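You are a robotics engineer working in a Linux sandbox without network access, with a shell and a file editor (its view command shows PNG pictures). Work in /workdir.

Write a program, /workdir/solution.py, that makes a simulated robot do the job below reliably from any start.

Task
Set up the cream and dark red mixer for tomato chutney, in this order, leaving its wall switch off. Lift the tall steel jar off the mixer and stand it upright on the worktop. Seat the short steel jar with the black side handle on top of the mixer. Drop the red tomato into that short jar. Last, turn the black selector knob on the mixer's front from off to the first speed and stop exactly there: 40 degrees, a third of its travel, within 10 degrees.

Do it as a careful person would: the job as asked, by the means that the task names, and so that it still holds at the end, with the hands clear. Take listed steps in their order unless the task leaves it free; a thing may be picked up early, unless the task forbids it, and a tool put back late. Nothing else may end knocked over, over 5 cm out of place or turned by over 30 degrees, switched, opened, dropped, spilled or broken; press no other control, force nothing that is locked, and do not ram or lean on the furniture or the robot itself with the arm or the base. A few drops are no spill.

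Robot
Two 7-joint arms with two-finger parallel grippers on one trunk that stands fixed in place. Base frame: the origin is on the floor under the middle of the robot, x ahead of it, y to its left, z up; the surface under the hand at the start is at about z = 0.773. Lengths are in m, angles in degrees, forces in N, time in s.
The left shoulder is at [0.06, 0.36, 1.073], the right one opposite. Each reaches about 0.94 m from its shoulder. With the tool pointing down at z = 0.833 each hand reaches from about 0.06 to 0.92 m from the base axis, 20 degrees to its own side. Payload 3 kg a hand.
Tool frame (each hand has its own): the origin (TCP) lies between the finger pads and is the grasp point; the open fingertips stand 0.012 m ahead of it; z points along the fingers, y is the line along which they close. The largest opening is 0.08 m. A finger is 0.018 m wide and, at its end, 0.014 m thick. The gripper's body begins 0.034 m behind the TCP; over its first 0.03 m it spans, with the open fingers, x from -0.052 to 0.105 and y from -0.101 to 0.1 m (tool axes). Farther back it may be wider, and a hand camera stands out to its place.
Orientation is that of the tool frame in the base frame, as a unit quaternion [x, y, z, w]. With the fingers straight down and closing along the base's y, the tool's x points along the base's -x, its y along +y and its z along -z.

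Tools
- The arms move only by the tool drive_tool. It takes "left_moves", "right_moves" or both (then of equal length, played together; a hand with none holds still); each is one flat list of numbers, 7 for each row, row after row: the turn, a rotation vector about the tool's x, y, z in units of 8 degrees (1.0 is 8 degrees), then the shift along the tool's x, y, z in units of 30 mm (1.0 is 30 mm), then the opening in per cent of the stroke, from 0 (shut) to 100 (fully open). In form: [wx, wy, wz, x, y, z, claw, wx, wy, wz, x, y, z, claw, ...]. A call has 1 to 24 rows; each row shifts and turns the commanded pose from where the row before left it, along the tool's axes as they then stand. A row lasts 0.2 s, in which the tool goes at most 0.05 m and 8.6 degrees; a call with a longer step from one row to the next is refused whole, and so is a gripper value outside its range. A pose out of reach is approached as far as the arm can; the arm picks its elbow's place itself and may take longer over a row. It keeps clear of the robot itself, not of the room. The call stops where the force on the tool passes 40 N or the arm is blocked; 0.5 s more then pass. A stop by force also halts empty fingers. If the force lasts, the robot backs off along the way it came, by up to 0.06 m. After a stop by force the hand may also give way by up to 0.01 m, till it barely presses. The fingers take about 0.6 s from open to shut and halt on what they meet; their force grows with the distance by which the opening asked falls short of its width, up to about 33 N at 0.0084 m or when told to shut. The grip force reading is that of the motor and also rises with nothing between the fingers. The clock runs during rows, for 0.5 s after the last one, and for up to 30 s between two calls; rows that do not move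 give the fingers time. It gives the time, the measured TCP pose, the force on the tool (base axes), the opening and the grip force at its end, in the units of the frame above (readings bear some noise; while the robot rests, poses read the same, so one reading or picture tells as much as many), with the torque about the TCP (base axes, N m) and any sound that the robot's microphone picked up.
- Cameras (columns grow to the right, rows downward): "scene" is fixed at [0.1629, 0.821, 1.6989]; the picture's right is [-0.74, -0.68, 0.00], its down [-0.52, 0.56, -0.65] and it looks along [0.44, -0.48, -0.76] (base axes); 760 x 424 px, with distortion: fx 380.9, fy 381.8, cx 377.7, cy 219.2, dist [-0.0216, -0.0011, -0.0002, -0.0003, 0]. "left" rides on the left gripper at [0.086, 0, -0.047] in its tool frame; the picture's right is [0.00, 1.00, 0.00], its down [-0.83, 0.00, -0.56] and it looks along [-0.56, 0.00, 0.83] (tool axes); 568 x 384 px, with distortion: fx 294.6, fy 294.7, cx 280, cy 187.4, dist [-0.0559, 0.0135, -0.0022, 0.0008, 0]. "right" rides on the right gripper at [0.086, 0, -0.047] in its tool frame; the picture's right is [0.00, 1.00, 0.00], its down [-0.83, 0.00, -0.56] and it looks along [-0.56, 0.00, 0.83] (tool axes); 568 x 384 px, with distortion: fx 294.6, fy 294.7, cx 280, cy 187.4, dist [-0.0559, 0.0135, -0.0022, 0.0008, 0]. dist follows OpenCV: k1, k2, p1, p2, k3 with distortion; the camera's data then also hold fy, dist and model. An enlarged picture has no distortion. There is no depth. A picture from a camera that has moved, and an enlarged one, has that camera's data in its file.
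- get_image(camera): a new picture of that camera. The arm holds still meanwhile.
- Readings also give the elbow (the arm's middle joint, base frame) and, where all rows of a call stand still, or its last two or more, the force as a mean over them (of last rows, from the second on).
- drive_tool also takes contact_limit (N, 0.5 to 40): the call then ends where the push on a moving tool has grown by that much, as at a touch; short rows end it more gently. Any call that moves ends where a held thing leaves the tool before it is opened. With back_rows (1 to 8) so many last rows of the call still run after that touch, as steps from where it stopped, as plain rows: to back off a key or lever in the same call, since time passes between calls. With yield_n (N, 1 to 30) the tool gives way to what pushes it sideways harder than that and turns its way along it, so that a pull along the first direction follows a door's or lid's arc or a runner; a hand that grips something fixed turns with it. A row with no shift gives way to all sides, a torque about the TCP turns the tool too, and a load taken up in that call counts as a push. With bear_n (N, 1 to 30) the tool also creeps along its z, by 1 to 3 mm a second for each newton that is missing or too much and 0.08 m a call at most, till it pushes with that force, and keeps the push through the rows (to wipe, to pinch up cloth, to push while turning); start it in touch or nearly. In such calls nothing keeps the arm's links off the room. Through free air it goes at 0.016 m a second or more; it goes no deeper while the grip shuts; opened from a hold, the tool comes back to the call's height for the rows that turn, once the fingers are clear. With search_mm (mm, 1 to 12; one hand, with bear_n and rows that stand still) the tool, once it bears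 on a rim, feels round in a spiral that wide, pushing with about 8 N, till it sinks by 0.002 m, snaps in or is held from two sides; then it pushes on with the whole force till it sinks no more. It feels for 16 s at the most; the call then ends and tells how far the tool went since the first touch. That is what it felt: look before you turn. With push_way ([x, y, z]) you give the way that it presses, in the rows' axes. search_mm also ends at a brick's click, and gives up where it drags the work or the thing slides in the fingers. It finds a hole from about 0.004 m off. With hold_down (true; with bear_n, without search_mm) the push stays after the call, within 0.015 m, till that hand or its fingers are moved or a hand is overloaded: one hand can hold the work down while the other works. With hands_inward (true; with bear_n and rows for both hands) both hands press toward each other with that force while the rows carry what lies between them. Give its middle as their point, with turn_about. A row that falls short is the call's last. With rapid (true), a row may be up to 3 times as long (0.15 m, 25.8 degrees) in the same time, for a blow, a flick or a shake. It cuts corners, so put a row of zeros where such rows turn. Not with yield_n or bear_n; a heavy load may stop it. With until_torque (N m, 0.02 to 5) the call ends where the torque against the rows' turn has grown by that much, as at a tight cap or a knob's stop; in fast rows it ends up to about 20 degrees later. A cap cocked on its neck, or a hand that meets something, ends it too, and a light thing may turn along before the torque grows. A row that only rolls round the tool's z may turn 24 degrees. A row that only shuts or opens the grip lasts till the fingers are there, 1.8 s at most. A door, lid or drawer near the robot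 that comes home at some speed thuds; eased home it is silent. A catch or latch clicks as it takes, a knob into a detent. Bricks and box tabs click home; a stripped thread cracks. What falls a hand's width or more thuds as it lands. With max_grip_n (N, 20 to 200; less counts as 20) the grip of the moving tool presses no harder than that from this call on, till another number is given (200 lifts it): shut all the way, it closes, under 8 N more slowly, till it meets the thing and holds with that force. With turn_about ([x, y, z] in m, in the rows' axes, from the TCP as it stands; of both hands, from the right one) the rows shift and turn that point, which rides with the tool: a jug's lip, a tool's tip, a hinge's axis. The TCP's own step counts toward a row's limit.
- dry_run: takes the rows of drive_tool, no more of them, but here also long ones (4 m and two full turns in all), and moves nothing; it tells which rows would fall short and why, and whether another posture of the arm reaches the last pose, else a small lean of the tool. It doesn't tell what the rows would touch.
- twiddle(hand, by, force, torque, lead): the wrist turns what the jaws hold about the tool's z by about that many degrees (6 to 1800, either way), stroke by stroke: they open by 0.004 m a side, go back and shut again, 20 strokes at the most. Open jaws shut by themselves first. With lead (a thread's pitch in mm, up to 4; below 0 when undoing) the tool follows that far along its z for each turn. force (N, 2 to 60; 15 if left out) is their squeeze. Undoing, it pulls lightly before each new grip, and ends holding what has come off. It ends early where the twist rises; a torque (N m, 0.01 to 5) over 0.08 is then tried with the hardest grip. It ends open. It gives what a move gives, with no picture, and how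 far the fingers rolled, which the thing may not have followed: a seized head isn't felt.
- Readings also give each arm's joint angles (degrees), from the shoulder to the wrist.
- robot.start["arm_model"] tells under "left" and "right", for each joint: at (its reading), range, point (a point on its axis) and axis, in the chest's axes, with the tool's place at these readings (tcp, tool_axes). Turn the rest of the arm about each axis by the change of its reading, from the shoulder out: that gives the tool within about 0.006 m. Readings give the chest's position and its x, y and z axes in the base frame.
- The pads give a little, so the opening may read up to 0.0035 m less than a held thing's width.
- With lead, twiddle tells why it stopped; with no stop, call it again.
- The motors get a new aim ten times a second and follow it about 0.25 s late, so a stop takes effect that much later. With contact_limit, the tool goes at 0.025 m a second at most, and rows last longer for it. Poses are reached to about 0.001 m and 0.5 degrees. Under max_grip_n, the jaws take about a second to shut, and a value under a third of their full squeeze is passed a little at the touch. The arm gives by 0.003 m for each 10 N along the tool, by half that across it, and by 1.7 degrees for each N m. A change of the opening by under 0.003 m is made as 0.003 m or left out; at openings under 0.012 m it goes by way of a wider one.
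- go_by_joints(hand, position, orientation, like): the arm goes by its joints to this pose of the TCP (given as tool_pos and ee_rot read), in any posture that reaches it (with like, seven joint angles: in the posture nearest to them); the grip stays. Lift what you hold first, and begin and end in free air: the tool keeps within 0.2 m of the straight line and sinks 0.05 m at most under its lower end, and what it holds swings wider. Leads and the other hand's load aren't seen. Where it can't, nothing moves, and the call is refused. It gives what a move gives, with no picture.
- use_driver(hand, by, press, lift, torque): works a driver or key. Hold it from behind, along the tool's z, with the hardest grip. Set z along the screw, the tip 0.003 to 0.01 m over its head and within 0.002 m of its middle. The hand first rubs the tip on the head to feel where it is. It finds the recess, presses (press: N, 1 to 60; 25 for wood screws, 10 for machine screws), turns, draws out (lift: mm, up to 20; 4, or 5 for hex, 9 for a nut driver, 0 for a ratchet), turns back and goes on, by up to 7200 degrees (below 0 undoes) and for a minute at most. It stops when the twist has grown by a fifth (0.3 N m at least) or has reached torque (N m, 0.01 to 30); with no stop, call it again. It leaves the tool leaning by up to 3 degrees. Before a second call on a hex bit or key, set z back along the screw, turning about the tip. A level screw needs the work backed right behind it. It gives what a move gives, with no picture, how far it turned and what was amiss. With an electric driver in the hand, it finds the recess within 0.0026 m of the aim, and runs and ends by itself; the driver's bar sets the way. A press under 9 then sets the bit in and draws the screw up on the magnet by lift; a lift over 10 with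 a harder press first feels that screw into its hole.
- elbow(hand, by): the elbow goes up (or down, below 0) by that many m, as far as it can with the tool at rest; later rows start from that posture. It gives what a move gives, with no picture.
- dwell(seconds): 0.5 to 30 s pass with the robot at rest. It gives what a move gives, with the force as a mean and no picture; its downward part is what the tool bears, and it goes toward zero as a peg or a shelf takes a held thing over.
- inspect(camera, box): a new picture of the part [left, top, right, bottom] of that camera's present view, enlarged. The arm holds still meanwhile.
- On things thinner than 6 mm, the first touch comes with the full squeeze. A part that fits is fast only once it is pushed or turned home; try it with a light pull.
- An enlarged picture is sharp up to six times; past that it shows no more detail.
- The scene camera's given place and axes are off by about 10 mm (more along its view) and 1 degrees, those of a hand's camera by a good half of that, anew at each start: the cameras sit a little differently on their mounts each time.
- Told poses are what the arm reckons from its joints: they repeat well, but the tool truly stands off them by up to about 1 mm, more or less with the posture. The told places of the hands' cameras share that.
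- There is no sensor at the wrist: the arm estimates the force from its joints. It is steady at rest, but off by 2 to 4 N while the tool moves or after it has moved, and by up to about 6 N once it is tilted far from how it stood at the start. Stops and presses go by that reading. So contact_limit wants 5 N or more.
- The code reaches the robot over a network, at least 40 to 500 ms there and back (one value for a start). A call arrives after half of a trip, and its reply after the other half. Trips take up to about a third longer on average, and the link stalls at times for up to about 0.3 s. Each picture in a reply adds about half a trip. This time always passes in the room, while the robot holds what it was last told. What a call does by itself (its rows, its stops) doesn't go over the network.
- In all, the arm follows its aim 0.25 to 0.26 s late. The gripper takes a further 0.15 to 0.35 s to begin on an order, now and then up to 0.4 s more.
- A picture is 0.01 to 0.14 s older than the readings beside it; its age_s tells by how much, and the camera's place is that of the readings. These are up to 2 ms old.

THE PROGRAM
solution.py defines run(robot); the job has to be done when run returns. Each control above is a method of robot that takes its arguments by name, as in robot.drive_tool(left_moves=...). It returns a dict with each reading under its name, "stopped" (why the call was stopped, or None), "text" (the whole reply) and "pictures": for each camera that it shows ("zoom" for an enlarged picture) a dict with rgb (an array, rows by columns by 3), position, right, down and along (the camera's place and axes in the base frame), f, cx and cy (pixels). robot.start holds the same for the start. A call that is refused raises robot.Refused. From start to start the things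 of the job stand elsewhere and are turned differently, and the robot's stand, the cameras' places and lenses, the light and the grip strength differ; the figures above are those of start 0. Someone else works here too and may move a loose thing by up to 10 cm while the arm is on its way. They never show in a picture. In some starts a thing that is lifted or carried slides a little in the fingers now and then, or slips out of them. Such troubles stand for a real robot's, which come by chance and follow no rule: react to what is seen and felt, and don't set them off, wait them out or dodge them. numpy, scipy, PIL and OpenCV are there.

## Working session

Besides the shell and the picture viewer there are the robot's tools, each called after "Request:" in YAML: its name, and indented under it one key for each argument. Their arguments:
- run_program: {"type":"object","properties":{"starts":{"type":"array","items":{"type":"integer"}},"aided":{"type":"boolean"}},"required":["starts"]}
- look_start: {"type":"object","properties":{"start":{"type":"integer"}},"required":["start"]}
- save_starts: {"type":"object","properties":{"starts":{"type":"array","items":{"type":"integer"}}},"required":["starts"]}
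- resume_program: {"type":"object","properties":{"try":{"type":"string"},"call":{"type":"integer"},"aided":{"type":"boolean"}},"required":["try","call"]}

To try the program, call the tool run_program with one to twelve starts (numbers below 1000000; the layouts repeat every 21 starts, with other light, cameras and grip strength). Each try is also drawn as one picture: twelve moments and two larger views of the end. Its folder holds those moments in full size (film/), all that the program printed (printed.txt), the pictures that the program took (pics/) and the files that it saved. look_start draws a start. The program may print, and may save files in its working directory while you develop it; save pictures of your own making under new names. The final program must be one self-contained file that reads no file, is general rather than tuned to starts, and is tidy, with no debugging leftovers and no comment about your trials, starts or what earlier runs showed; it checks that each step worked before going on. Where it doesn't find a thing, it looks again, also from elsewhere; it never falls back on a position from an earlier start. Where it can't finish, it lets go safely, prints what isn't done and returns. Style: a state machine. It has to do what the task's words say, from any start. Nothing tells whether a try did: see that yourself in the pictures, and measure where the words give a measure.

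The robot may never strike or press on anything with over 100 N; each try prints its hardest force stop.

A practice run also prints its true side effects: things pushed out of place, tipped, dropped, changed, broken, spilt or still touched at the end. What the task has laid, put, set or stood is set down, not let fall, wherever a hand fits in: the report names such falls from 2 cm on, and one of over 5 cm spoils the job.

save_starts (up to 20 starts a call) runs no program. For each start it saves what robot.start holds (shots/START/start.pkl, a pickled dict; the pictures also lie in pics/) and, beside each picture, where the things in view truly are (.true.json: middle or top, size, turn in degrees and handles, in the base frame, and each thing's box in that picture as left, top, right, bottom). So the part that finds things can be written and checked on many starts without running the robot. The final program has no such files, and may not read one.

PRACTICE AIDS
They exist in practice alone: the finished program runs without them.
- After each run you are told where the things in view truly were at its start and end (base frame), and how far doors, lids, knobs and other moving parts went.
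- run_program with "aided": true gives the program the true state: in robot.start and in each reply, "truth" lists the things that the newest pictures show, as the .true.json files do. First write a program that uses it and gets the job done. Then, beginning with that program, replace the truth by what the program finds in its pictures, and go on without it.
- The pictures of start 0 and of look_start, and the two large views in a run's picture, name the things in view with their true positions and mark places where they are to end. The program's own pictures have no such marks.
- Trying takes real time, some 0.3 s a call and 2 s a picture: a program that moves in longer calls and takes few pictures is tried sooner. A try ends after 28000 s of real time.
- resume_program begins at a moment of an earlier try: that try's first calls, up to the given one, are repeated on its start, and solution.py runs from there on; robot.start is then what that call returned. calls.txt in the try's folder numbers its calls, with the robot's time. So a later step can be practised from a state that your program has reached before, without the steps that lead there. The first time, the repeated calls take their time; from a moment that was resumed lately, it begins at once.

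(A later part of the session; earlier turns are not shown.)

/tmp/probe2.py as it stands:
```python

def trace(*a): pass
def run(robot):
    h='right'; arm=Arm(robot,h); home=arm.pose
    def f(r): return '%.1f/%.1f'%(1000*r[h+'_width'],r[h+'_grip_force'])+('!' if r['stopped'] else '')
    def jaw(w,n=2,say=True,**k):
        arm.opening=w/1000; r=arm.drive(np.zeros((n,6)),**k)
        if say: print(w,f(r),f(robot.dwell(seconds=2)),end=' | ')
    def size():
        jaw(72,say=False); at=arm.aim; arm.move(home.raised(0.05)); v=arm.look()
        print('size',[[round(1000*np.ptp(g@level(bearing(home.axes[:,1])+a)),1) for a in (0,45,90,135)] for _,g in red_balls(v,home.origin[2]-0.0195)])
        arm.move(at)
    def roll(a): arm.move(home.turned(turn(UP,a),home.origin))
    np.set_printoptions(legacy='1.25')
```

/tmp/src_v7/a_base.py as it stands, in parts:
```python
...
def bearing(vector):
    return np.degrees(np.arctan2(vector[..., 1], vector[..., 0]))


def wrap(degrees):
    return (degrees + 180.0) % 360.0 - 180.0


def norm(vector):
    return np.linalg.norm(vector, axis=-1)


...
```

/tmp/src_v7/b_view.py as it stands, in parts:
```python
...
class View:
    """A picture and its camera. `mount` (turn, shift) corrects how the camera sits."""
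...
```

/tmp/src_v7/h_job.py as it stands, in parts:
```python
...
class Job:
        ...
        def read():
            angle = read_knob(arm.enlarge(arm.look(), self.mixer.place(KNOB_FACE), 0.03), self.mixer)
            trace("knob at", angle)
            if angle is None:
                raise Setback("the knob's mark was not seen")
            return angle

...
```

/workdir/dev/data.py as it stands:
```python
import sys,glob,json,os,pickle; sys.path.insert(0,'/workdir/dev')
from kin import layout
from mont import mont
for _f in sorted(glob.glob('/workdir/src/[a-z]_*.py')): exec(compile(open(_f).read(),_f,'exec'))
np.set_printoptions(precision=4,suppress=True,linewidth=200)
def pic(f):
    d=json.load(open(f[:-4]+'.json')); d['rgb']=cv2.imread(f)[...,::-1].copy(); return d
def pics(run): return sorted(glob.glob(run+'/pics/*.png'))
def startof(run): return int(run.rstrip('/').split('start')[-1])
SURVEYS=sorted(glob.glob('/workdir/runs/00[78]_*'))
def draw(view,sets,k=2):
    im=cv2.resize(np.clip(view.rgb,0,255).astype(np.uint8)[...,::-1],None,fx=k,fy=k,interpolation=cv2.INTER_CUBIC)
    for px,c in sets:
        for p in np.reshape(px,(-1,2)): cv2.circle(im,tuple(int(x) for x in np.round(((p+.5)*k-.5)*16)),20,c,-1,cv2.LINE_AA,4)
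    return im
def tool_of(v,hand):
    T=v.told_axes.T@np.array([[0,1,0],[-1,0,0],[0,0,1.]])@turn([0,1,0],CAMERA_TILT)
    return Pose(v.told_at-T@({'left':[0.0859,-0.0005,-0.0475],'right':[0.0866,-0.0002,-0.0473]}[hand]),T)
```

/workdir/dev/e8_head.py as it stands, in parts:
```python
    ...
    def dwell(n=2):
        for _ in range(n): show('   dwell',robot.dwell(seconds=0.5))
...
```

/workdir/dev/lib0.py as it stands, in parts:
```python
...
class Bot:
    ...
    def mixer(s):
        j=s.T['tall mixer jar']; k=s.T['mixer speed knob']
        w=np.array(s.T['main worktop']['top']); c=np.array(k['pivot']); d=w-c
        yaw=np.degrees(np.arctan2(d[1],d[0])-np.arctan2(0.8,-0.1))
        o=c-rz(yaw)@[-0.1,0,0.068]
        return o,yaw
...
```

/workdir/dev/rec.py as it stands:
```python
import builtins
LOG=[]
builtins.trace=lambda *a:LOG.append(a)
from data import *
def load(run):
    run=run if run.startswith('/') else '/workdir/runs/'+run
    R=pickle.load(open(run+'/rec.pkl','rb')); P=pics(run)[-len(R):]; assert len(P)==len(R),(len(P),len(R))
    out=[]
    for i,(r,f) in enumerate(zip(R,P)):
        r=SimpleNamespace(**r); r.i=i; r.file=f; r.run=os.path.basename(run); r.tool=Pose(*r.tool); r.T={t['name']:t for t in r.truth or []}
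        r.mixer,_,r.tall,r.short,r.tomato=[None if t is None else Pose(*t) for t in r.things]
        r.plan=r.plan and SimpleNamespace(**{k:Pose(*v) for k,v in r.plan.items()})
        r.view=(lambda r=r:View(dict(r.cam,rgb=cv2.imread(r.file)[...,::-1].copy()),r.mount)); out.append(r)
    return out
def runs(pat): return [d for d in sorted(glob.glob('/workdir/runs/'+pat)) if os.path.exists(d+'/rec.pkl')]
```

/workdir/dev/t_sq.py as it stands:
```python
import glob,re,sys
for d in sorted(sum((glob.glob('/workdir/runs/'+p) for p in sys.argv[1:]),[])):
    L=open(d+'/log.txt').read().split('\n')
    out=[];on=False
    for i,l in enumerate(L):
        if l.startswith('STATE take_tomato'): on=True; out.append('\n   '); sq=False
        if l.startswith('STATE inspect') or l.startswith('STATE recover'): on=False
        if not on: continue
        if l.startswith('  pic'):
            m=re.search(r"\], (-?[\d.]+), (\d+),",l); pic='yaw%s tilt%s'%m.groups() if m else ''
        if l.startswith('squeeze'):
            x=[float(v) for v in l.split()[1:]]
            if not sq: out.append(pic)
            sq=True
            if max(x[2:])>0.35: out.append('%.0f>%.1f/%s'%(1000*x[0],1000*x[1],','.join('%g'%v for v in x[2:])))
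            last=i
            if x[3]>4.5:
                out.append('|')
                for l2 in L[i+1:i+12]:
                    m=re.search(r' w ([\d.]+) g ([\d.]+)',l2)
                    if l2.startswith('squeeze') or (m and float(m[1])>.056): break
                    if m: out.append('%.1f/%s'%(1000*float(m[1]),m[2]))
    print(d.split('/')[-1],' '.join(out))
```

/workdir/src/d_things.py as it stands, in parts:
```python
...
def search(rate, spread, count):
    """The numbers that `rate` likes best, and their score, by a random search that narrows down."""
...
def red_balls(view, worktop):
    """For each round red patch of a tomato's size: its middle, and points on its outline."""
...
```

Request:
resume_program:
  try: "106_start496"
  call: 164

```text
start 496: the program ran to its end; ended at 381 s after 17 calls; force stops 0; side effects: ripe tomato broken; ripe tomato is still touched; picture: runs/109_start496/film.png
truly, at the start (base frame, m): tall mixer jar middle [0.833, -0.376, 1.029], turned -1.0 degrees; main worktop top [0.628, 0.429, 0.783], turned -1.0 degrees; small mixer jar middle [0.512, -0.166, 0.836], turned 175.0 degrees; mixer jar seat top [0.808, -0.375, 0.943], turned -1.0 degrees; ripe tomato middle [0.439, -0.302, 0.801], turned 110.0 degrees; mixer speed knob middle [0.697, -0.373, 0.851], turned to 0.0 degrees (shut 0.0, open 120.0); puri press lid middle [0.637, 0.102, 0.907], turned to 110.0 degrees (shut 0.0, open 110.0); kadhi ladle middle [0.942, 0.061, 1.258], turned -91.0 degrees; flour sieve middle [0.944, 0.178, 1.313], turned -91.0 degrees; tall mixer jar lid middle [0.808, -0.375, 1.135], turned -1.0 degrees; brass pestle middle [0.706, -0.073, 0.871], turned -1.0 degrees; pressure cooker lid middle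 [0.543, -0.715, 1.079], turned 149.0 degrees; brass mortar middle [0.597, -0.04, 0.826], turned -1.0 degrees; coconut scraper crank middle [0.904, 0.001, 0.923], turned to -0.4 degrees (shut 0.0, open 360.0); bhaji masher middle [0.946, 0.296, 1.266], turned -91.0 degrees; peeled chikoo middle [0.72, 0.063, 0.807], turned -4.0 degrees
truly, at the end (base frame, m): tall mixer jar middle [0.427, -0.048, 0.869], turned 56.0 degrees; main worktop top [0.628, 0.429, 0.783], turned -1.0 degrees; small mixer jar middle [0.799, -0.356, 0.996], turned 112.0 degrees; mixer jar seat top [0.808, -0.375, 0.943], turned -1.0 degrees; ripe tomato middle [0.439, -0.303, 0.801], turned 111.0 degrees; mixer speed knob middle [0.697, -0.373, 0.851], turned to 0.0 degrees (shut 0.0, open 120.0); top ladle drawer middle [0.425, -0.366, 0.629], slid to 0.0 (shut 0.0, open 0.43); tall mixer jar lid middle [0.414, -0.069, 0.975], turned 56.0 degrees; brass mortar middle [0.597, -0.04, 0.826], turned -1.0 degrees; peppercorn cup middle [0.764, -0.194, 0.821], turned 4.0 degrees; brass pestle middle [0.706, -0.073, 0.871], turned -1.0 degrees; mixer grinder middle [0.808, -0.375, 0.874], turned -91.0 degrees; small mixer jar lid middle [0.421, 0.134, 0.804], turned -1.0 degrees
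truly, parts that move: mixer speed knob turns from 0 (shut) to 120 (open) degrees: 0 at the start, 0 to 0 on the way, 0 at the end; puri press lid turns from 0 (shut) to 110 (open) degrees: 110 at the start, 110 to 110 on the way, 110 at the end; coconut scraper crank turns from 0 (shut) to 360 (open) degrees: -0.4 at the start, -0.4 to -0.4 on the way, -0.4 at the end; mixer wall switch turns from -11 (shut) to 11 (open) degrees: -11 at the start, -11 to -11 on the way, -11 at the end; top ladle drawer slides from 0 (shut) to 430 (open) mm: 0 at the start, 0 to 0 on the way, 0 at the end
0.06 [(0.0601, 0.1, None), (0.0601, 0.1), (0.0601, 0.1)]
0.056 [(0.0562, 0.1, None), (0.0562, 0.0), (0.0562, 0.1)]
0.0525 [(0.0518, 0.3, None), (0.0518, 0.4), (0.0518, 0.4)]
0.049 [(0.0436, 19.6, 'stopped in row 2 (right hand): the held thing left the tool; the commanded pose is now the measured one'), (0.0493, 0.1), (0.0493, 0.0)]
0.0455 [(0.0457, 2.3, None), (0.0461, 3.0), (0.0461, 2.4)]
```

```bash
cd /workdir; cp /tmp/final_v7.py solution.py; R=$(ls runs | tail -1); python - <<E
import glob
from PIL import Image
P=sorted(glob.glob('/workdir/runs/$R/pics/*right.png'))[-2:]
W=Image.new('RGB',(1120,440))
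for k,p in enumerate(P): W.paste(Image.open(p).convert('RGB').crop((140,164,420,384)).resize((560,440),Image.BICUBIC),(560*k,0))
W.save('/tmp/a.png')
E
```

```text
(no output)
```

View /tmp/a.png

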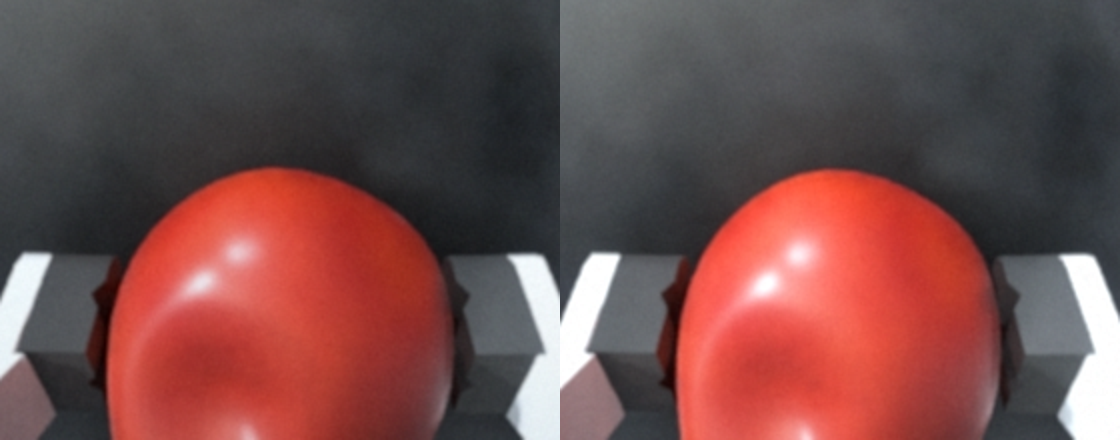

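```bash
cd /workdir; python dev/t_sq.py '04[5-7]*' 2>/dev/null | tr -d '\n' | sed 's/\(04[5-7]_start\)/\n\1/g' | cut -c1-170 | head -14; echo; python - <<'E'
import glob,re
rows=[]
for d in sorted(glob.glob('/workdir/runs/*/log.txt')):
    L=open(d).read().split('\n'); on=False
    for i,l in enumerate(L):
        if l.startswith('STATE'): on='take_tomato' in l
        if on and 'left the tool' in l and i+1<len(L) and any(x.startswith('squeeze') for x in L[i+1:i+4]):
            prev=[re.search(r' w ([\d.]+) g ([\d.]+)',x) for x in L[i-6:i+3]]
            print(d.split('/')[-2],[(m[1],m[2]) for m in prev if m],[x for x in L[i+1:i+4] if x.startswith('squeeze')][:1])
E
grep -l "0.08\|80" runs/*/printed.txt | xargs wc -l | awk '$1>3' | tail -20
```

```text
045_start10 
045_start11     yaw144.0 tilt22 51>51.0/0.7,1,0.6 45>46.7/10.6,11.2,11.5 | 46.7/10.9 46.7/11.4 46.7/10.4 46.7/10.7 46.7/11.3
045_start14     yaw42.0 tilt22 51>51.0/0.2,0.4,0 48>48.0/0.5,0.9,1.2 43>44.7/10.2,10.8,10.5 | 44.7/10.6 44.7/9.5 44.7/10.0 44.7/9.9 44.5/9.8 55.4/0.0 55.4/0.0 55.4/0.1
045_start16     yaw117.0 tilt22 51>51.1/1.1,1,0.4 46>48.2/7.9,7.7,8 | 48.2/7.6 48.2/7.2 48.2/8.1 48.2/7.3
045_start18                        
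045_start19     yaw108.0 tilt22 51>51.3/0.3,1.1,0.5 45>47.8/10.1,10.4,10.5 | 47.8/9.6 47.8/10.2 47.8/10.2 47.8/9.8 47.8/9.8
046_start0     yaw-83.0 tilt22 51>51.2/0.7,0.9,0.6 45>48.0/9.2,9.8,9.2 | 48.0/9.2 48.0/8.9 48.0/9.4 48.0/9.0
046_start1     yaw14.0 tilt22 51>50.9/0.6,0.3,0.2 50>50.1/1.4,1.1,1.4 45>47.0/12,12.9,12.6 | 47.0/12.7 47.0/12.0 47.0/12.6 47.0/12.6
046_start10     yaw86.0 tilt22 54>53.6/0.5,0,0.5 48>49.2/9.6,9.1,9.1 | 49.2/9.3 49.2/8.7 49.2/8.9 49.2/9.1
046_start18     yaw-68.0 tilt22 52>51.6/0.9,0.2,1 47>48.9/6.9,6.6,7.3 | 48.9/7.0 48.9/7.2 48.9/7.0 48.9/6.7 48.9/6.6
046_start2     yaw-58.0 tilt22 54>53.6/0.1,0.1,0.6 52>51.7/0.1,0.2,0.4 51>51.0/1.1,1.2,0.8 46>47.6/8,11.1,11.4 | 46.9/11.1 47.3/9.4 47.3/9.2 47.3/8.9
046_start20     yaw-38.0 tilt22 55>55.2/0.5,0.8,0.7 49>51.5/12.1,11.7,11.7 | 51.5/12.2 51.5/12.0 51.5/11.7 51.5/12.4
047_start45     yaw106.0 tilt22 52>52.2/0.2,1.4,0.9 47>49.2/9,9.1,9.6 | 46.8/0.1     yaw141.0 tilt22 51>51.0/0.3,1.2,0.7 45>47.7/12.9,12.7,13.4 | 47.7/12.9 47.7/12.6 47.7

026_start4 [('0.059', '0.1'), ('0.056', '0.1'), ('0.0536', '2.3'), ('0.0455', '20.7')] ['squeeze 0.0501 0.0455 20.7']
031_start2 [('0.0796', '0.1'), ('0.0796', '0.0'), ('0.0498', '4.2'), ('0.0799', '0.1')] ['squeeze 0.0505 0.0498 4.2']
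031_start3 [('0.0505', '2.3'), ('0.0798', '0.1'), ('0.0498', '4.4'), ('0.0798', '0.1'), ('0.0441', '19.8'), ('0.0479', '1.4')] ['squeeze 0.0475 0.0441 19.8']
031_start7 [('0.0799', '0.1'), ('0.0799', '0.0'), ('0.0506', '2.0'), ('0.0796', '0.1')] ['squeeze 0.0505 0.0506 2.0']
031_start7 [('0.0799', '0.1'), ('0.0799', '0.1'), ('0.0506', '1.1'), ('0.0796', '0.1')] ['squeeze 0.0505 0.0506 1.1']
031_start8 [('0.0797', '0.1'), ('0.0797', '0.1'), ('0.0466', '21.6'), ('0.0504', '0.9')] ['squeeze 0.0505 0.0466 21.6']
031_start8 [('0.0797', '0.0'), ('0.0797', '0.2'), ('0.0492', '7.4'), ('0.0509', '2.4')] ['squeeze 0.0505 0.0492 7.4']
031_start9 [('0.0798', '0.1'), ('0.0798', '0.1'), ('0.0486', '28.8'), ('0.05', '0.1')] ['squeeze 0.0505 0.0486 28.8']
031_start9 [('0.05', '0.0'), ('0.0801', '0.1'), ('0.0493', '1.1'), ('0.0801', '0.1'), ('0.0473', '4.4'), ('0.0801', '0.0')] ['squeeze 0.0475 0.0473 4.4']
033_start10 [('0.0513', '1.0'), ('0.0725', '0.1'), ('0.0508', '2.2'), ('0.072', '0.0'), ('0.0499', '4.6'), ('0.0499', '4.4')] ['squeeze 0.0497 0.0499 4.6']
033_start11 [('0.0499', '1.1'), ('0.0719', '0.1'), ('0.0496', '1.9'), ('0.0716', '0.0'), ('0.0435', '17.0'), ('0.0481', '0.0')] ['squeeze 0.0481 0.0435 17.0']
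033_start13 [('0.052', '0.1'), ('0.072', '0.1'), ('0.051', '0.7'), ('0.072', '0.0'), ('0.0505', '1.9'), ('0.0725', '0.0')] ['squeeze 0.0505 0.0505 1.9']
033_start17 [('0.0512', '0.0'), ('0.072', '0.0'), ('0.0504', '1.1'), ('0.072', '0.0'), ('0.0496', '1.2'), ('0.0716', '0.1')] ['squeeze 0.0497 0.0496 1.2']
033_start17 [('0.0496', '1.2'), ('0.0716', '0.1'), ('0.0492', '1.8'), ('0.0724', '0.1'), ('0.0436', '17.7'), ('0.0476', '0.1')] ['squeeze 0.0481 0.0436 17.7']
033_start9 [('0.0549', '1.0'), ('0.0717', '0.2'), ('0.0542', '1.7'), ('0.0721', '0.1'), ('0.0528', '0.6'), ('0.0724', '0.0')] ['squeeze 0.0529 0.0528 0.6']
047_start46 [('0.0679', '0.0'), ('0.0527', '4.1'), ('0.0527', '4.3'), ('0.0527', '4.3'), ('0.0648', '0.1'), ('0.0465', '21.9'), ('0.0508', '0.7'), ('0.0508', '0.6')] ['squeeze 0.051 0.0465 21.9 0.7 0.6']
047_start55 [('0.065', '0.1'), ('0.051', '0.0'), ('0.051', '0.5'), ('0.051', '0.2'), ('0.064', '0.1'), ('0.0493', '4.9'), ('0.0493', '4.7'), ('0.0493', '4.4')] ['squeeze 0.05 0.0493 4.9 4.7 4.4']
051_start83 [('0.0717', '0.2'), ('0.0629', '0.0'), ('0.0496', '2.4'), ('0.0435', '0.0'), ('0.0394', '17.8')] ['squeeze 0.0436 0.0435 0.0 0.0 0.0']
051_start87 [('0.0718', '0.1'), ('0.0718', '0.0'), ('0.0637', '0.1'), ('0.0494', '4.6'), ('0.0473', '14.4')] ['squeeze 0.0493 0.0494 4.6 4.6 4.6']
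051_start88 [('0.0718', '0.0'), ('0.0718', '0.1'), ('0.0638', '0.1'), ('0.0448', '22.4'), ('0.0498', '0.0')] ['squeeze 0.0493 0.0448 22.4 22.4 22.4']
051_start88 [('0.0714', '0.0'), ('0.0714', '0.2'), ('0.0616', '0.0'), ('0.0456', '33.2'), ('0.0471', '0.1')] ['squeeze 0.0472 0.0456 33.2 33.2 33.2']
   31 runs/003_start18/printed.txt
   10 runs/004_start4/printed.txt
   16 runs/005_start4/printed.txt
   22 runs/006_start4/printed.txt
   18 runs/007_start0/printed.txt
   18 runs/007_start10/printed.txt
   18 runs/007_start3/printed.txt
   18 runs/007_start9/printed.txt
   27 runs/009_start4/printed.txt
   15 runs/060_start218/printed.txt
   21 runs/103_start484/printed.txt
   22 runs/104_start484/printed.txt
  246 total
```

```bash
cd /workdir; grep -l max_grip_n runs/*/solution.py | sed 's/runs.//; s/_start.*//' | sort -u | tr '\n' ' '; echo; grep -h -B3 -A2 max_grip_n runs/0[23]*/solution.py | sort | uniq -c | sort -rn | grep max_grip | cut -c1-150; python - <<'E'
import glob,re,numpy as np
rows=[]
for d in sorted(glob.glob('/workdir/runs/*/log.txt')):
    if int(d.split('/')[-2][:3])<52: continue
    for l in open(d):
        if l.startswith('squeeze') and len(l.split())==4: rows.append([float(x) for x in l.split()[1:]]+[d.split('/')[-2]])
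rows.sort(key=lambda r:r[2])
print(len(rows),[(r[3],round(r[0]*1e3,1),round(r[1]*1e3,1),r[2]) for r in rows[:7]+rows[-7:]])
E
cat > solution.py <<'E'
def run(robot):
    for w,o in ((0.060,{}),(0.038,dict(max_grip_n=20))):
        s=robot.drive_tool(right_moves=[0,0,0,0,0,0,w/0.08*100]*2,**o)
        out=[(s["right_width"], s["right_grip_force"], s["stopped"])]
        for _ in range(3):
            s=robot.dwell(seconds=2); out.append((s["right_width"], s["right_grip_force"]))
        print(w,out)
E
```

```text
009 011 012 013 015 029 035 043 044 
      1     seq(.035,.0319,.0288,.0257,.0288,.0319,max_grip_n=20)
      1     for w in (.034,.033,.032,.031,.030,.029,.028,.026): seq(w,max_grip_n=20)
      1     for b in (52,51,50,49,48,47,46): out(trial(72,b,1,True,1,max_grip_n=20))
2 [('080_start448', 45.3, 47.6, 10.4), ('080_start448', 45.8, 48.2, 12.2), ('080_start448', 45.3, 47.6, 10.4), ('080_start448', 45.8, 48.2, 12.2)]
```

Request:
resume_program:
  try: "106_start496"
  call: 164

```text
start 496: the program ran to its end; ended at 382 s after 8 calls; force stops 0; side effects: ripe tomato broken; ripe tomato is still touched; picture: runs/110_start496/film.png
truly, at the start (base frame, m): tall mixer jar middle [0.833, -0.376, 1.029], turned -1.0 degrees; main worktop top [0.628, 0.429, 0.783], turned -1.0 degrees; small mixer jar middle [0.512, -0.166, 0.836], turned 175.0 degrees; mixer jar seat top [0.808, -0.375, 0.943], turned -1.0 degrees; ripe tomato middle [0.439, -0.302, 0.801], turned 110.0 degrees; mixer speed knob middle [0.697, -0.373, 0.851], turned to 0.0 degrees (shut 0.0, open 120.0); puri press lid middle [0.637, 0.102, 0.907], turned to 110.0 degrees (shut 0.0, open 110.0); kadhi ladle middle [0.942, 0.061, 1.258], turned -91.0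 degrees; flour sieve middle [0.944, 0.178, 1.313], turned -91.0 degrees; tall mixer jar lid middle [0.808, -0.375, 1.135], turned -1.0 degrees; brass pestle middle [0.706, -0.073, 0.871], turned -1.0 degrees; pressure cooker lid middle [0.543, -0.715, 1.079], turned 149.0 degrees; brass mortar middle [0.597, -0.04, 0.826], turned -1.0 degrees; coconut scraper crank middle [0.904, 0.001, 0.923], turned to -0.4 degrees (shut 0.0, open 360.0); bhaji masher middle [0.946, 0.296, 1.266], turned -91.0 degrees; peeled chikoo middle [0.72, 0.063, 0.807], turned -4.0 degrees
truly, at the end (base frame, m): tall mixer jar middle [0.427, -0.048, 0.869], turned 56.0 degrees; main worktop top [0.628, 0.429, 0.783], turned -1.0 degrees; small mixer jar middle [0.799, -0.356, 0.996], turned 112.0 degrees; ripe tomato middle [0.439, -0.303, 0.802], turned 111.0 degrees; mixer speed knob middle [0.697, -0.373, 0.851], turned to 0.0 degrees (shut 0.0, open 120.0); top ladle drawer middle [0.425, -0.366, 0.629], slid to 0.0 (shut 0.0, open 0.43); tall mixer jar lid middle [0.414, -0.069, 0.975], turned 56.0 degrees; brass mortar middle [0.597, -0.04, 0.826], turned -1.0 degrees; peppercorn cup middle [0.764, -0.194, 0.821], turned 4.0 degrees; brass pestle middle [0.706, -0.073, 0.871], turned -1.0 degrees; mixer grinder middle [0.808, -0.375, 0.874], turned -91.0 degrees; small mixer jar lid middle [0.421, 0.134, 0.804], turned -1.0 degrees
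truly, parts that move: mixer speed knob turns from 0 (shut) to 120 (open) degrees: 0 at the start, 0 to 0 on the way, 0 at the end; puri press lid turns from 0 (shut) to 110 (open) degrees: 110 at the start, 110 to 110 on the way, 110 at the end; coconut scraper crank turns from 0 (shut) to 360 (open) degrees: -0.4 at the start, -0.4 to -0.4 on the way, -0.4 at the end; top ladle drawer slides from 0 (shut) to 430 (open) mm: 0 at the start, 0 to 0 on the way, 0 at the end
0.06 [(0.0601, 0.1, None), (0.0601, 0.1), (0.0601, 0.1), (0.0601, 0.1)]
0.038 [(0.0443, 15.6, None), (0.0421, 16.6), (0.0421, 16.8), (0.0421, 17.0)]
```

```bash
cd /workdir; cp solution.py /tmp/probe2.py; cp /tmp/final_v7.py solution.py
```

```text
(no output)
```

```bash
cd /workdir/dev; cat > /tmp/sq.py <<'E'
from rec import *
import re
YAW={}
for n in range(21):
    for f in glob.glob('/workdir/shots/%d/pics/*.true.json'%n):
        J=json.load(open(f)); J=J if isinstance(J,list) else next(v for v in J.values() if isinstance(v,list))
        for t in J:
            if t['name']=='ripe tomato': YAW[n]=(t['yaw'],t['centre'])
rows=[]
for d in runs('*'):
    if int(os.path.basename(d)[:3])<52: continue
    txt=open(d+'/log.txt').read()
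    if 'squeeze' not in txt: continue
    try: R=load(d)
    except Exception: continue
    full=max(float(x) for x in re.findall(r' g ([\d.]+)',txt))
    for k,part in enumerate(txt.split('STATE take_tomato')[1:]):
        part=part.split('STATE')[0]
        sq=[[float(x) for x in l.split()[1:]] for l in part.split('\n') if l.startswith('squeeze')]
        ids=[int(x) for x in re.findall(r'pic (\d+)',part)]
        if len(sq)<1 or len(ids)<2: continue
        W=[]
        for i in ids[:2]:
            r=R[i]; v=r.view(); b=sorted(red_balls(v,r.mixer.origin[2]),key=lambda b:norm(b[0]-r.tomato.origin))
            if b: W.append(np.ptp(b[0][1]@r.tool.axes[:,1]))
        if len(W)<2: continue
        yaw,c=YAW[startof(d)%21]; moved=norm((r.tomato.origin-c)[:2])>0.008 or k>0
        g=r.tool
        rows.append((r.run,1e3*np.mean(W),1e3*sq[0][0],1e3*sq[0][1],sq[0][2],full,180-g.tilt,np.degrees(np.arcsin(abs(g.axes[2,1]))),np.nan if moved else wrap(2*(bearing(g.axes[:,1])-yaw))/2))
pickle.dump(rows,open('/tmp/sq.pkl','wb'))
rows.sort(key=lambda r:r[4]); print(len(rows))
for r in rows[:10]+rows[-8:]: print('%-13s'%r[0],np.round(r[1:],1))
A=np.array([r[1:] for r in rows]); print('F',A[:,3].mean(),A[:,3].std(),'gap',(A[:,2]-A[:,1]).mean(),(A[:,2]-A[:,1]).std())
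for f in ('189','191'):
    v=View(pic('/workdir/runs/106_start496/pics/%s_right.png'%f),np.zeros(6)); g=tool_of(v,'right')
    print([1e3*np.ptp(b[1]@g.axes[:,1]) for b in red_balls(v,0.783)],180-g.tilt,np.degrees(np.arcsin(abs(g.axes[2,1]))),wrap(2*(bearing(g.axes[:,1])-110))/2)
E
PYTHONPATH=.:$PYTHONPATH python /tmp/sq.py
```

```text
37
056_start213  [55.3 47.1 48.9  7.3 40.5 30.2  0.1 30.1]
056_start210  [54.4 46.2 48.4  8.3 33.1 30.2  0.  13.4]
062_start328  [54.6 46.6 47.7  8.4 44.4 30.   0.1 18.7]
056_start218  [ 54.2  46.   48.8   9.3  29.5  29.9   0.2 -88.8]
058_start221  [53.  44.8 47.1  9.6 28.7 19.9  0.1  nan]
062_start330  [53.5 45.5 47.9 10.1 29.5  0.2  0.  10.1]
080_start448  [53.3 45.3 47.6 10.4 29.5 10.1  0.1 24.2]
062_start324  [54.8 46.8 49.8 10.9 37.6 30.1  0.2 41. ]
058_start229  [ 53.6  45.5  47.3  11.   41.6  10.1   0.  -16.7]
058_start226  [54.5 46.3 49.7 11.1 29.7 30.   0.2 41. ]
058_start224  [ 53.8  45.6  48.   15.4  44.8  29.9   0.1 -13.9]
062_start321  [52.8 44.8 48.1 15.7 40.3  0.1  0.1  8.8]
058_start224  [51.8 43.6 46.3 15.8 44.8 29.9  0.1  nan]
062_start333  [ 51.2  43.2  46.6  16.6  39.4  29.9   0.1 -55.3]
056_start214  [ 52.   43.8  47.3  16.8  37.6  20.    0.3 -79.2]
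069_start440  [54.7 46.1 49.  17.8 36.6 30.1  0.3 78.9]
058_start228  [ 51.   42.8  45.7  19.7  37.8  29.9   0.  -55.8]
069_start435  [54.3 45.8 49.  21.  31.7  0.1  0.  40.1]
F 13.235135135135135 3.0201321088176707 gap 2.6378378378378398 0.5887923285300727Traceback (most recent call last):
  File "/tmp/sq.py", line 35, in <module>
    v=View(pic('/workdir/runs/106_start496/pics/%s_right.png'%f),np.zeros(6)); g=tool_of(v,'right')
           ~~~^^^^^^^^^^^^^^^^^^^^^^^^^^^^^^^^^^^^^^^^^^^^^^^^^^
  File "/workdir/dev/data.py", line 7, in pic
    d=json.load(open(f[:-4]+'.json')); d['rgb']=cv2.imread(f)[...,::-1].copy(); return d
                ~~~~^^^^^^^^^^^^^^^^
FileNotFoundError: [Errno 2] No such file or directory: '/workdir/runs/106_start496/pics/189_right.json'
```

```bash
cd /workdir/dev; ls ../runs/106_start496/pics | grep "^1[89].*png" | tr '\n' ' '; cat > /tmp/sq2.py <<'E'
from rec import *
rows=pickle.load(open('/tmp/sq.pkl','rb')); A=np.array([r[1:] for r in rows])
for f in sorted(glob.glob('/workdir/runs/106_start496/pics/1[89]*.png'))[-2:]:
    v=View(pic(f),np.zeros(6)); g=tool_of(v,'right')
    print(f[-13:],[round(1e3*np.ptp(b[1]@g.axes[:,1]),1) for b in red_balls(v,0.783)],round(180-g.tilt),round(wrap(2*(bearing(g.axes[:,1])-110))/2))
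W,O,M,F,FULL,TILT,_,REL=A.T
touch=M+F/2.4
print('touch',touch.mean().round(1),touch.std().round(2),'corr with seen',np.corrcoef(W,touch)[0,1].round(2))
for k in np.argsort(np.nan_to_num(REL,nan=999)): print('(%.0f: %.1f %.1f %.1f %.0f)'%(REL[k],W[k],O[k],M[k],F[k]),end=' ')
E
PYTHONPATH=.:$PYTHONPATH python /tmp/sq2.py; echo; for r in 029 035 043 044; do for d in ../runs/${r}_*; do echo $d; head -c 500 $d/printed.txt; done; done | cut -c1-160 | head -50
```

```text
181_right.png 188_right.png 191_right.png 188_right.png [np.float64(52.8)] 30 -41
191_right.png [np.float64(52.5)] 30 -41
touch 53.2 1.61 corr with seen 0.37
(-89: 54.2 46.0 48.8 9) (-79: 52.0 43.8 47.3 17) (-60: 52.1 43.9 46.4 12) (-60: 51.9 43.9 46.4 15) (-56: 51.0 42.8 45.7 20) (-55: 51.2 43.2 46.6 17) (-54: 51.3 43.3 46.4 14) (-54: 52.0 43.8 45.5 14) (-38: 52.9 44.7 47.3 14) (-37: 52.4 44.1 46.5 15) (-32: 53.0 44.8 47.3 14) (-17: 53.6 45.5 47.3 11) (-14: 53.8 45.6 48.0 15) (-6: 52.5 44.5 48.0 12) (-6: 51.9 43.8 45.5 12) (9: 52.8 44.8 48.1 16) (9: 52.4 44.1 48.0 15) (9: 52.5 44.9 47.0 14) (10: 53.4 45.2 47.3 12) (10: 53.5 45.5 47.9 10) (13: 54.4 46.2 48.4 8) (19: 54.6 46.6 47.7 8) (23: 52.7 44.7 47.5 15) (23: 53.0 44.8 47.7 13) (24: 53.0 44.9 47.7 12) (24: 53.3 45.3 47.6 10) (30: 55.3 47.1 48.9 7) (40: 54.3 45.8 49.0 21) (41: 54.8 46.8 49.4 13) (41: 54.5 46.3 49.7 11) (41: 54.8 46.8 49.8 11) (41: 54.9 46.7 49.9 15) (51: 55.4 47.2 50.1 14) (79: 54.7 46.1 49.0 18) (nan: 53.0 44.8 47.1 10) (nan: 51.8 43.6 46.3 16) (nan: 54.2 45.8 48.2 12) 
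../runs/029_start4
../runs/035_start17
../runs/043_start12
../runs/044_start9
```

```bash
cd /workdir; cat > solution.py <<'E'
def run(robot):
    def jaws(w,**o): return robot.drive_tool(right_moves=[0,0,0,0,0,0,w/0.08*100]*2,**o)
    for w in [0.0435,0.044,0.0445]+[0.045]*12+[0.0455,0.046,0.0465,0.047,0.0475]:
        t=jaws(0.0608)["time"]; s=jaws(w)
        print("(%.1f: %.1f %.1fN %.1fs)"%(1e3*w,1e3*s["right_width"],s["right_grip_force"],s["time"]-t),end=" ")
        if s["stopped"] or s["right_width"]<w: print("OVER"); break
E
```

```text
(no output)
```

Request:
resume_program:
  try: "106_start496"
  call: 164

```text
start 496: the program ran to its end; ended at 372 s after 6 calls; force stops 0; side effects: ripe tomato broken; picture: runs/111_start496/film.png
truly, at the start (base frame, m): tall mixer jar middle [0.833, -0.376, 1.029], turned -1.0 degrees; main worktop top [0.628, 0.429, 0.783], turned -1.0 degrees; small mixer jar middle [0.512, -0.166, 0.836], turned 175.0 degrees; mixer jar seat top [0.808, -0.375, 0.943], turned -1.0 degrees; ripe tomato middle [0.439, -0.302, 0.801], turned 110.0 degrees; mixer speed knob middle [0.697, -0.373, 0.851], turned to 0.0 degrees (shut 0.0, open 120.0); puri press lid middle [0.637, 0.102, 0.907], turned to 110.0 degrees (shut 0.0, open 110.0); kadhi ladle middle [0.942, 0.061, 1.258], turned -91.0 degrees; flour sieve middle [0.944, 0.178, 1.313], turned -91.0 degrees; tall mixer jar lid middle [0.808, -0.375, 1.135], turned -1.0 degrees; brass pestle middle [0.706, -0.073, 0.871], turned -1.0 degrees; pressure cooker lid middle [0.543, -0.715, 1.079], turned 149.0 degrees; brass mortar middle [0.597, -0.04, 0.826], turned -1.0 degrees; coconut scraper crank middle [0.904, 0.001, 0.923], turned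 to -0.4 degrees (shut 0.0, open 360.0); bhaji masher middle [0.946, 0.296, 1.266], turned -91.0 degrees; peeled chikoo middle [0.72, 0.063, 0.807], turned -4.0 degrees
truly, at the end (base frame, m): tall mixer jar middle [0.427, -0.048, 0.869], turned 56.0 degrees; main worktop top [0.628, 0.429, 0.783], turned -1.0 degrees; small mixer jar middle [0.799, -0.356, 0.996], turned 112.0 degrees; ripe tomato middle [0.439, -0.303, 0.801], turned 112.0 degrees; mixer speed knob middle [0.697, -0.373, 0.851], turned to 0.0 degrees (shut 0.0, open 120.0); top ladle drawer middle [0.425, -0.366, 0.629], slid to 0.0 (shut 0.0, open 0.43); tall mixer jar lid middle [0.414, -0.069, 0.975], turned 56.0 degrees; brass mortar middle [0.597, -0.04, 0.826], turned -1.0 degrees; peppercorn cup middle [0.764, -0.194, 0.821], turned 4.0 degrees; brass pestle middle [0.706, -0.073, 0.871], turned -1.0 degrees; mixer grinder middle [0.808, -0.375, 0.874], turned -91.0 degrees; small mixer jar lid middle [0.421, 0.134, 0.804], turned -1.0 degrees
truly, parts that move: mixer speed knob turns from 0 (shut) to 120 (open) degrees: 0 at the start, 0 to 0 on the way, 0 at the end; puri press lid turns from 0 (shut) to 110 (open) degrees: 110 at the start, 110 to 110 on the way, 110 at the end; coconut scraper crank turns from 0 (shut) to 360 (open) degrees: -0.4 at the start, -0.4 to -0.4 on the way, -0.4 at the end; top ladle drawer slides from 0 (shut) to 430 (open) mm: 0 at the start, 0 to 0 on the way, 0 at the end
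(43.5: 45.0 12.5N 2.2s) (44.0: 45.4 8.1N 2.0s) (44.5: 40.0 21.8N 1.3s) OVER
```

```bash
cd /workdir; cp solution.py /tmp/probe3.py; cp /tmp/final_v7.py solution.py; for r in 043 044; do for d in runs/${r}_*; do ls $d | tr '\n' ' '; sed -n '/^def trial/,/^def run/p;/def trial/,+12p' $d/solution.py | head -14 | cut -c1-170; done; done | head -20
```

```text
calls.txt film film.png log.txt printed.txt solution.py     def trial(a,b,n=2,wait=True,dw=1,**k):
        r0=jaw(a,3); r=jaw(b,n,wait,**k)
        return '%s>%.1f (%.1fs) '%(f(r0),b,r['time']-r0['time'])+' '.join([f(r)]+[f(robot.dwell(seconds=0.5)) for _ in range(dw)])
    def out(*a): print(*a,file=log)
    def rows(*rs,**k): return robot.drive_tool(**{h+'_moves':[x for wz,dz,w in rs for x in (0,0,wz/8,0,0,dz/30,w/0.8)]},**k)
    rows((0,0,80)); r=rows((0,0,0),(0,0,0),max_grip_n=20); out('cap shut',f(r),*[f(robot.dwell(seconds=1)) for _ in range(3)])
    rows((0,0,80),max_grip_n=200); r=rows((0,0,0),(0,0,0)); out('full shut',f(r),*[f(robot.dwell(seconds=1)) for _ in range(3)])
    for c in range(50,25,-1):
        rows((0,0,80)); r=rows((0,0,c))
        if r[h+'_grip_force']>0.7: break
    out('contact',c,f(r))
    for cap in (200,20):
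      for a in (80,72,c+12,c+5):
calls.txt film film.png log.txt printed.txt solution.py     def trial(a,b,n=2,wait=True,dw=1,**k):
        r0=jaw(a,3); r=jaw(b,n,wait,**k)
        return '%s>%.1f (%.1fs) '%(f(r0),b,r['time']-r0['time'])+' '.join([f(r)]+[f(robot.dwell(seconds=0.5)) for _ in range(dw)])
    def out(*a): print(*a,file=log)
    def rows(*rs,**k): return robot.drive_tool(**{h+'_moves':[x for wz,dz,w in rs for x in (0,0,wz/8,0,0,dz/30,w/0.8)]},**k)
    rows((0,0,80)); r=rows((0,0,0),(0,0,0),max_grip_n=20); out('cap shut',f(r),*[f(robot.dwell(seconds=1)) for _ in range(3)])
    rows((0,0,80),max_grip_n=200); r=rows((0,0,0),(0,0,0)); out('full shut',f(r),*[f(robot.dwell(seconds=1)) for _ in range(3)])
```

```bash
cd /workdir; cat > solution.py <<'E'
def run(robot):
    h=min(("left","right"),key=lambda h:robot.start[h+"_tool_pos"][2])
    def jaws(w,**o): return robot.drive_tool(**{h+"_moves":[0,0,0,0,0,0,w/0.08*100]*2},**o)
    for k in range(14):
        w=0.0435-0.0005*k
        jaws(0.0608); s=jaws(w); d=robot.dwell(seconds=2)
        print("(%.1f: %.1f/%.0f %.1f/%.0f)"%(1e3*w,1e3*s[h+"_width"],s[h+"_grip_force"],1e3*d[h+"_width"],d[h+"_grip_force"]),*[l for r in (s,d) for l in r["text"].split("\n") if "sound" in l or "stopped" in l],end=" ")
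    print("full",jaws(0.0)[h+"_grip_force"])
E
cp solution.py /tmp/probe4.py; python - <<'E'
import glob
for d in sorted(glob.glob('/workdir/runs/106_*')):
    c=[l.split()[3][0:5] for l in open(d+'/calls.txt')]
    pat=['drive','get_i','drive','get_i','drive','drive','drive']
    print(d[-3:],[i+5 for i in range(len(c)) if c[i:i+7]==pat],end='; ')
E
```

```text
494 [69, 78, 112]; 495 [70, 79, 113]; 496 [95, 121, 130, 164, 196, 227, 263]; 497 [69, 78, 112]; 498 [70, 79, 113, 146]; 499 [69, 78, 112]; 500 [96, 105, 139]; 501 [69, 78, 112]; 502 [69, 78, 112]; 503 [70, 79, 113]; 
```

Request:
resume_program:
  try: "106_start496"
  call: 164

```text
start 496: the program ran to its end; ended at 449 s after 43 calls; force stops 0; side effects: ripe tomato broken; ripe tomato is still touched; picture: runs/112_start496/film.png
truly, at the start (base frame, m): tall mixer jar middle [0.833, -0.376, 1.029], turned -1.0 degrees; main worktop top [0.628, 0.429, 0.783], turned -1.0 degrees; small mixer jar middle [0.512, -0.166, 0.836], turned 175.0 degrees; mixer jar seat top [0.808, -0.375, 0.943], turned -1.0 degrees; ripe tomato middle [0.439, -0.302, 0.801], turned 110.0 degrees; mixer speed knob middle [0.697, -0.373, 0.851], turned to 0.0 degrees (shut 0.0, open 120.0); puri press lid middle [0.637, 0.102, 0.907], turned to 110.0 degrees (shut 0.0, open 110.0); kadhi ladle middle [0.942, 0.061, 1.258], turned -91.0 degrees; flour sieve middle [0.944, 0.178, 1.313], turned -91.0 degrees; tall mixer jar lid middle [0.808, -0.375, 1.135], turned -1.0 degrees; brass pestle middle [0.706, -0.073, 0.871], turned -1.0 degrees; pressure cooker lid middle [0.543, -0.715, 1.079], turned 149.0 degrees; brass mortar middle [0.597, -0.04, 0.826], turned -1.0 degrees; coconut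 scraper crank middle [0.904, 0.001, 0.923], turned to -0.4 degrees (shut 0.0, open 360.0); bhaji masher middle [0.946, 0.296, 1.266], turned -91.0 degrees; peeled chikoo middle [0.72, 0.063, 0.807], turned -4.0 degrees
truly, at the end (base frame, m): tall mixer jar middle [0.427, -0.048, 0.869], turned 56.0 degrees; main worktop top [0.628, 0.429, 0.783], turned -1.0 degrees; small mixer jar middle [0.799, -0.356, 0.996], turned 112.0 degrees; ripe tomato middle [0.44, -0.303, 0.802], turned 113.0 degrees; mixer speed knob middle [0.697, -0.373, 0.851], turned to 0.0 degrees (shut 0.0, open 120.0); top ladle drawer middle [0.425, -0.366, 0.629], slid to 0.0 (shut 0.0, open 0.43); tall mixer jar lid middle [0.414, -0.069, 0.975], turned 56.0 degrees; brass mortar middle [0.597, -0.04, 0.826], turned -1.0 degrees; peppercorn cup middle [0.764, -0.194, 0.821], turned 4.0 degrees; brass pestle middle [0.706, -0.073, 0.871], turned -1.0 degrees; mixer grinder middle [0.808, -0.375, 0.874], turned -91.0 degrees; small mixer jar lid middle [0.421, 0.134, 0.804], turned -1.0 degrees
truly, parts that move: mixer speed knob turns from 0 (shut) to 120 (open) degrees: 0 at the start, 0 to 0 on the way, 0 at the end; puri press lid turns from 0 (shut) to 110 (open) degrees: 110 at the start, 110 to 110 on the way, 110 at the end; coconut scraper crank turns from 0 (shut) to 360 (open) degrees: -0.4 at the start, -0.4 to -0.4 on the way, -0.4 at the end; top ladle drawer slides from 0 (shut) to 430 (open) mm: 0 at the start, 0 to 0 on the way, 0 at the end
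(43.5: 45.0/12 45.0/12) (43.0: 44.3/12 44.3/12) (42.5: 43.6/10 43.6/10) (42.0: 42.8/8 43.2/6) (41.5: 42.8/7 42.8/8) (41.0: 42.8/9 42.1/12) (40.5: 42.1/11 42.1/11) (40.0: 41.8/11 41.8/11) (39.5: 41.4/11 41.4/12) (39.0: 41.0/14 41.0/13) (38.5: 40.3/19 40.3/18) (38.0: 40.0/16 40.0/16) (37.5: 39.2/14 39.2/14) (37.0: 39.2/14 39.2/15) full 38.6
```

```bash
cd /workdir; cp /tmp/final_v7.py solution.py
```

```text
(no output)
```

```bash
cd /workdir; cat > /tmp/probe5.py <<'E'
def run(robot):
    h=min(("left","right"),key=lambda h:robot.start[h+"_tool_pos"][2])
    def jaws(w,**o): return robot.drive_tool(**{h+"_moves":[0,0,0,0,0,0,w/0.08*100]*2},**o)
    w=ASK
    jaws(0.0608); s=jaws(w); d=robot.dwell(seconds=20); jaws(0.072)
    print("(%.1f: %.1f/%.0f %.1f/%.0f)"%(1e3*w,1e3*s[h+"_width"],s[h+"_grip_force"],1e3*d[h+"_width"],d[h+"_grip_force"]),s["stopped"])
E
sed 's/ASK/0.042/' /tmp/probe5.py > solution.py
```

```text
(no output)
```

Request:
resume_program:
  try: "106_start496"
  call: 164

```text
start 496: the program ran to its end; ended at 388 s after 4 calls; force stops 0; side effects: ripe tomato broken; picture: runs/113_start496/film.png
truly, at the start (base frame, m): tall mixer jar middle [0.833, -0.376, 1.029], turned -1.0 degrees; main worktop top [0.628, 0.429, 0.783], turned -1.0 degrees; small mixer jar middle [0.512, -0.166, 0.836], turned 175.0 degrees; mixer jar seat top [0.808, -0.375, 0.943], turned -1.0 degrees; ripe tomato middle [0.439, -0.302, 0.801], turned 110.0 degrees; mixer speed knob middle [0.697, -0.373, 0.851], turned to 0.0 degrees (shut 0.0, open 120.0); puri press lid middle [0.637, 0.102, 0.907], turned to 110.0 degrees (shut 0.0, open 110.0); kadhi ladle middle [0.942, 0.061, 1.258], turned -91.0 degrees; flour sieve middle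 [0.944, 0.178, 1.313], turned -91.0 degrees; tall mixer jar lid middle [0.808, -0.375, 1.135], turned -1.0 degrees; brass pestle middle [0.706, -0.073, 0.871], turned -1.0 degrees; pressure cooker lid middle [0.543, -0.715, 1.079], turned 149.0 degrees; brass mortar middle [0.597, -0.04, 0.826], turned -1.0 degrees; coconut scraper crank middle [0.904, 0.001, 0.923], turned to -0.4 degrees (shut 0.0, open 360.0); bhaji masher middle [0.946, 0.296, 1.266], turned -91.0 degrees; peeled chikoo middle [0.72, 0.063, 0.807], turned -4.0 degrees
truly, at the end (base frame, m): tall mixer jar middle [0.427, -0.048, 0.869], turned 56.0 degrees; main worktop top [0.628, 0.429, 0.783], turned -1.0 degrees; small mixer jar middle [0.799, -0.356, 0.996], turned 112.0 degrees; ripe tomato middle [0.439, -0.303, 0.801], turned 111.0 degrees; mixer speed knob middle [0.697, -0.373, 0.851], turned to 0.0 degrees (shut 0.0, open 120.0); top ladle drawer middle [0.425, -0.366, 0.629], slid to 0.0 (shut 0.0, open 0.43); tall mixer jar lid middle [0.414, -0.069, 0.975], turned 56.0 degrees; brass mortar middle [0.597, -0.04, 0.826], turned -1.0 degrees; peppercorn cup middle [0.764, -0.194, 0.821], turned 4.0 degrees; brass pestle middle [0.706, -0.073, 0.871], turned -1.0 degrees; mixer grinder middle [0.808, -0.375, 0.874], turned -91.0 degrees; small mixer jar lid middle [0.421, 0.134, 0.804], turned -1.0 degrees
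truly, parts that move: mixer speed knob turns from 0 (shut) to 120 (open) degrees: 0 at the start, 0 to 0 on the way, 0 at the end; puri press lid turns from 0 (shut) to 110 (open) degrees: 110 at the start, 110 to 110 on the way, 110 at the end; coconut scraper crank turns from 0 (shut) to 360 (open) degrees: -0.4 at the start, -0.4 to -0.4 on the way, -0.4 at the end; top ladle drawer slides from 0 (shut) to 430 (open) mm: 0 at the start, 0 to 0 on the way, 0 at the end
(42.0: 41.8/0 41.8/1) stopped in row 2 (right hand): the held thing left the tool; the commanded pose is now the measured one
```

Request:
resume_program:
  try: "106_start503"
  call: 113

```text
start 503: the program ran to its end; ended at 279 s after 4 calls; force stops 0; side effects: none; picture: runs/114_start503/film.png
truly, at the start (base frame, m): tall mixer jar middle [0.86, -0.006, 1.028], turned 5.0 degrees; main worktop top [0.568, 0.772, 0.783], turned 5.0 degrees; small mixer jar middle [0.506, -0.073, 0.836], turned -150.0 degrees; mixer jar seat top [0.836, -0.008, 0.943], turned 5.0 degrees; ripe tomato middle [0.59, 0.174, 0.801], turned -38.0 degrees; mixer speed knob middle [0.725, -0.018, 0.851], turned to 0.0 degrees (shut 0.0, open 120.0); puri press lid middle [0.613, 0.447, 0.907], turned to 110.0 degrees (shut 0.0, open 110.0); kadhi ladle middle [0.921, 0.44, 1.258], turned -85.0 degrees; pressure cooker lid middle [0.61, -0.376, 1.079], turned 155.0 degrees; tall mixer jar lid middle [0.836, -0.008, 1.135], turned 5.0 degrees; brass pestle middle [0.701, 0.281, 0.871], turned 5.0 degrees; brass mortar middle [0.589, 0.302, 0.826], turned 5.0 degrees; flour sieve middle [0.91, 0.557, 1.313], turned -85.0 degrees; pressure cooker middle [0.621, -0.381, 0.98],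 turned 155.0 degrees; coconut scraper crank middle [0.889, 0.376, 0.923], turned to -0.4 degrees (shut 0.0, open 360.0); peeled chikoo middle [0.7, 0.418, 0.807], turned 2.0 degrees
truly, at the end (base frame, m): tall mixer jar middle [0.366, 0.287, 0.868], turned 46.0 degrees; main worktop top [0.568, 0.772, 0.783], turned 5.0 degrees; small mixer jar middle [0.835, -0.032, 0.996], turned -93.0 degrees; mixer jar seat top [0.836, -0.008, 0.943], turned 5.0 degrees; ripe tomato middle [0.59, 0.175, 0.801], turned -40.0 degrees; mixer speed knob middle [0.725, -0.018, 0.851], turned to 0.0 degrees (shut 0.0, open 120.0); brass mortar middle [0.589, 0.302, 0.826], turned 5.0 degrees; brass pestle middle [0.701, 0.281, 0.871], turned 5.0 degrees; peppercorn cup middle [0.772, 0.167, 0.821], turned 10.0 degrees; peeled chikoo middle [0.7, 0.418, 0.807], turned 2.0 degrees; small steel bowl middle [0.709, 0.423, 0.799], turned 93.0 degrees; puri press lid middle [0.613, 0.447, 0.907], turned to 110.0 degrees (shut 0.0, open 110.0); tall mixer jar lid middle [0.349, 0.269, 0.975], turned 46.0 degrees; mixer grinder middle [0.836, -0.008, 0.874], turned -85.0 degrees; coconut scraper middle [0.877, 0.336, 0.861], turned -175.0 degrees; small mixer jar lid middle [0.395, 0.456, 0.804], turned 5.0 degrees
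truly, parts that move: mixer speed knob turns from 0 (shut) to 120 (open) degrees: 0 at the start, 0 to 0 on the way, 0 at the end; puri press lid turns from 0 (shut) to 110 (open) degrees: 110 at the start, 110 to 110 on the way, 110 at the end; coconut scraper crank turns from 0 (shut) to 360 (open) degrees: -0.4 at the start, -0.4 to -0.4 on the way, -0.4 at the end; mixer wall switch turns from -11 (shut) to 11 (open) degrees: -11 at the start, -11 to -11 on the way, -11 at the end; top ladle drawer slides from 0 (shut) to 430 (open) mm: 0 at the start, 0 to 0 on the way, 0 at the end
(42.0: 46.2/21 46.2/20) None
```

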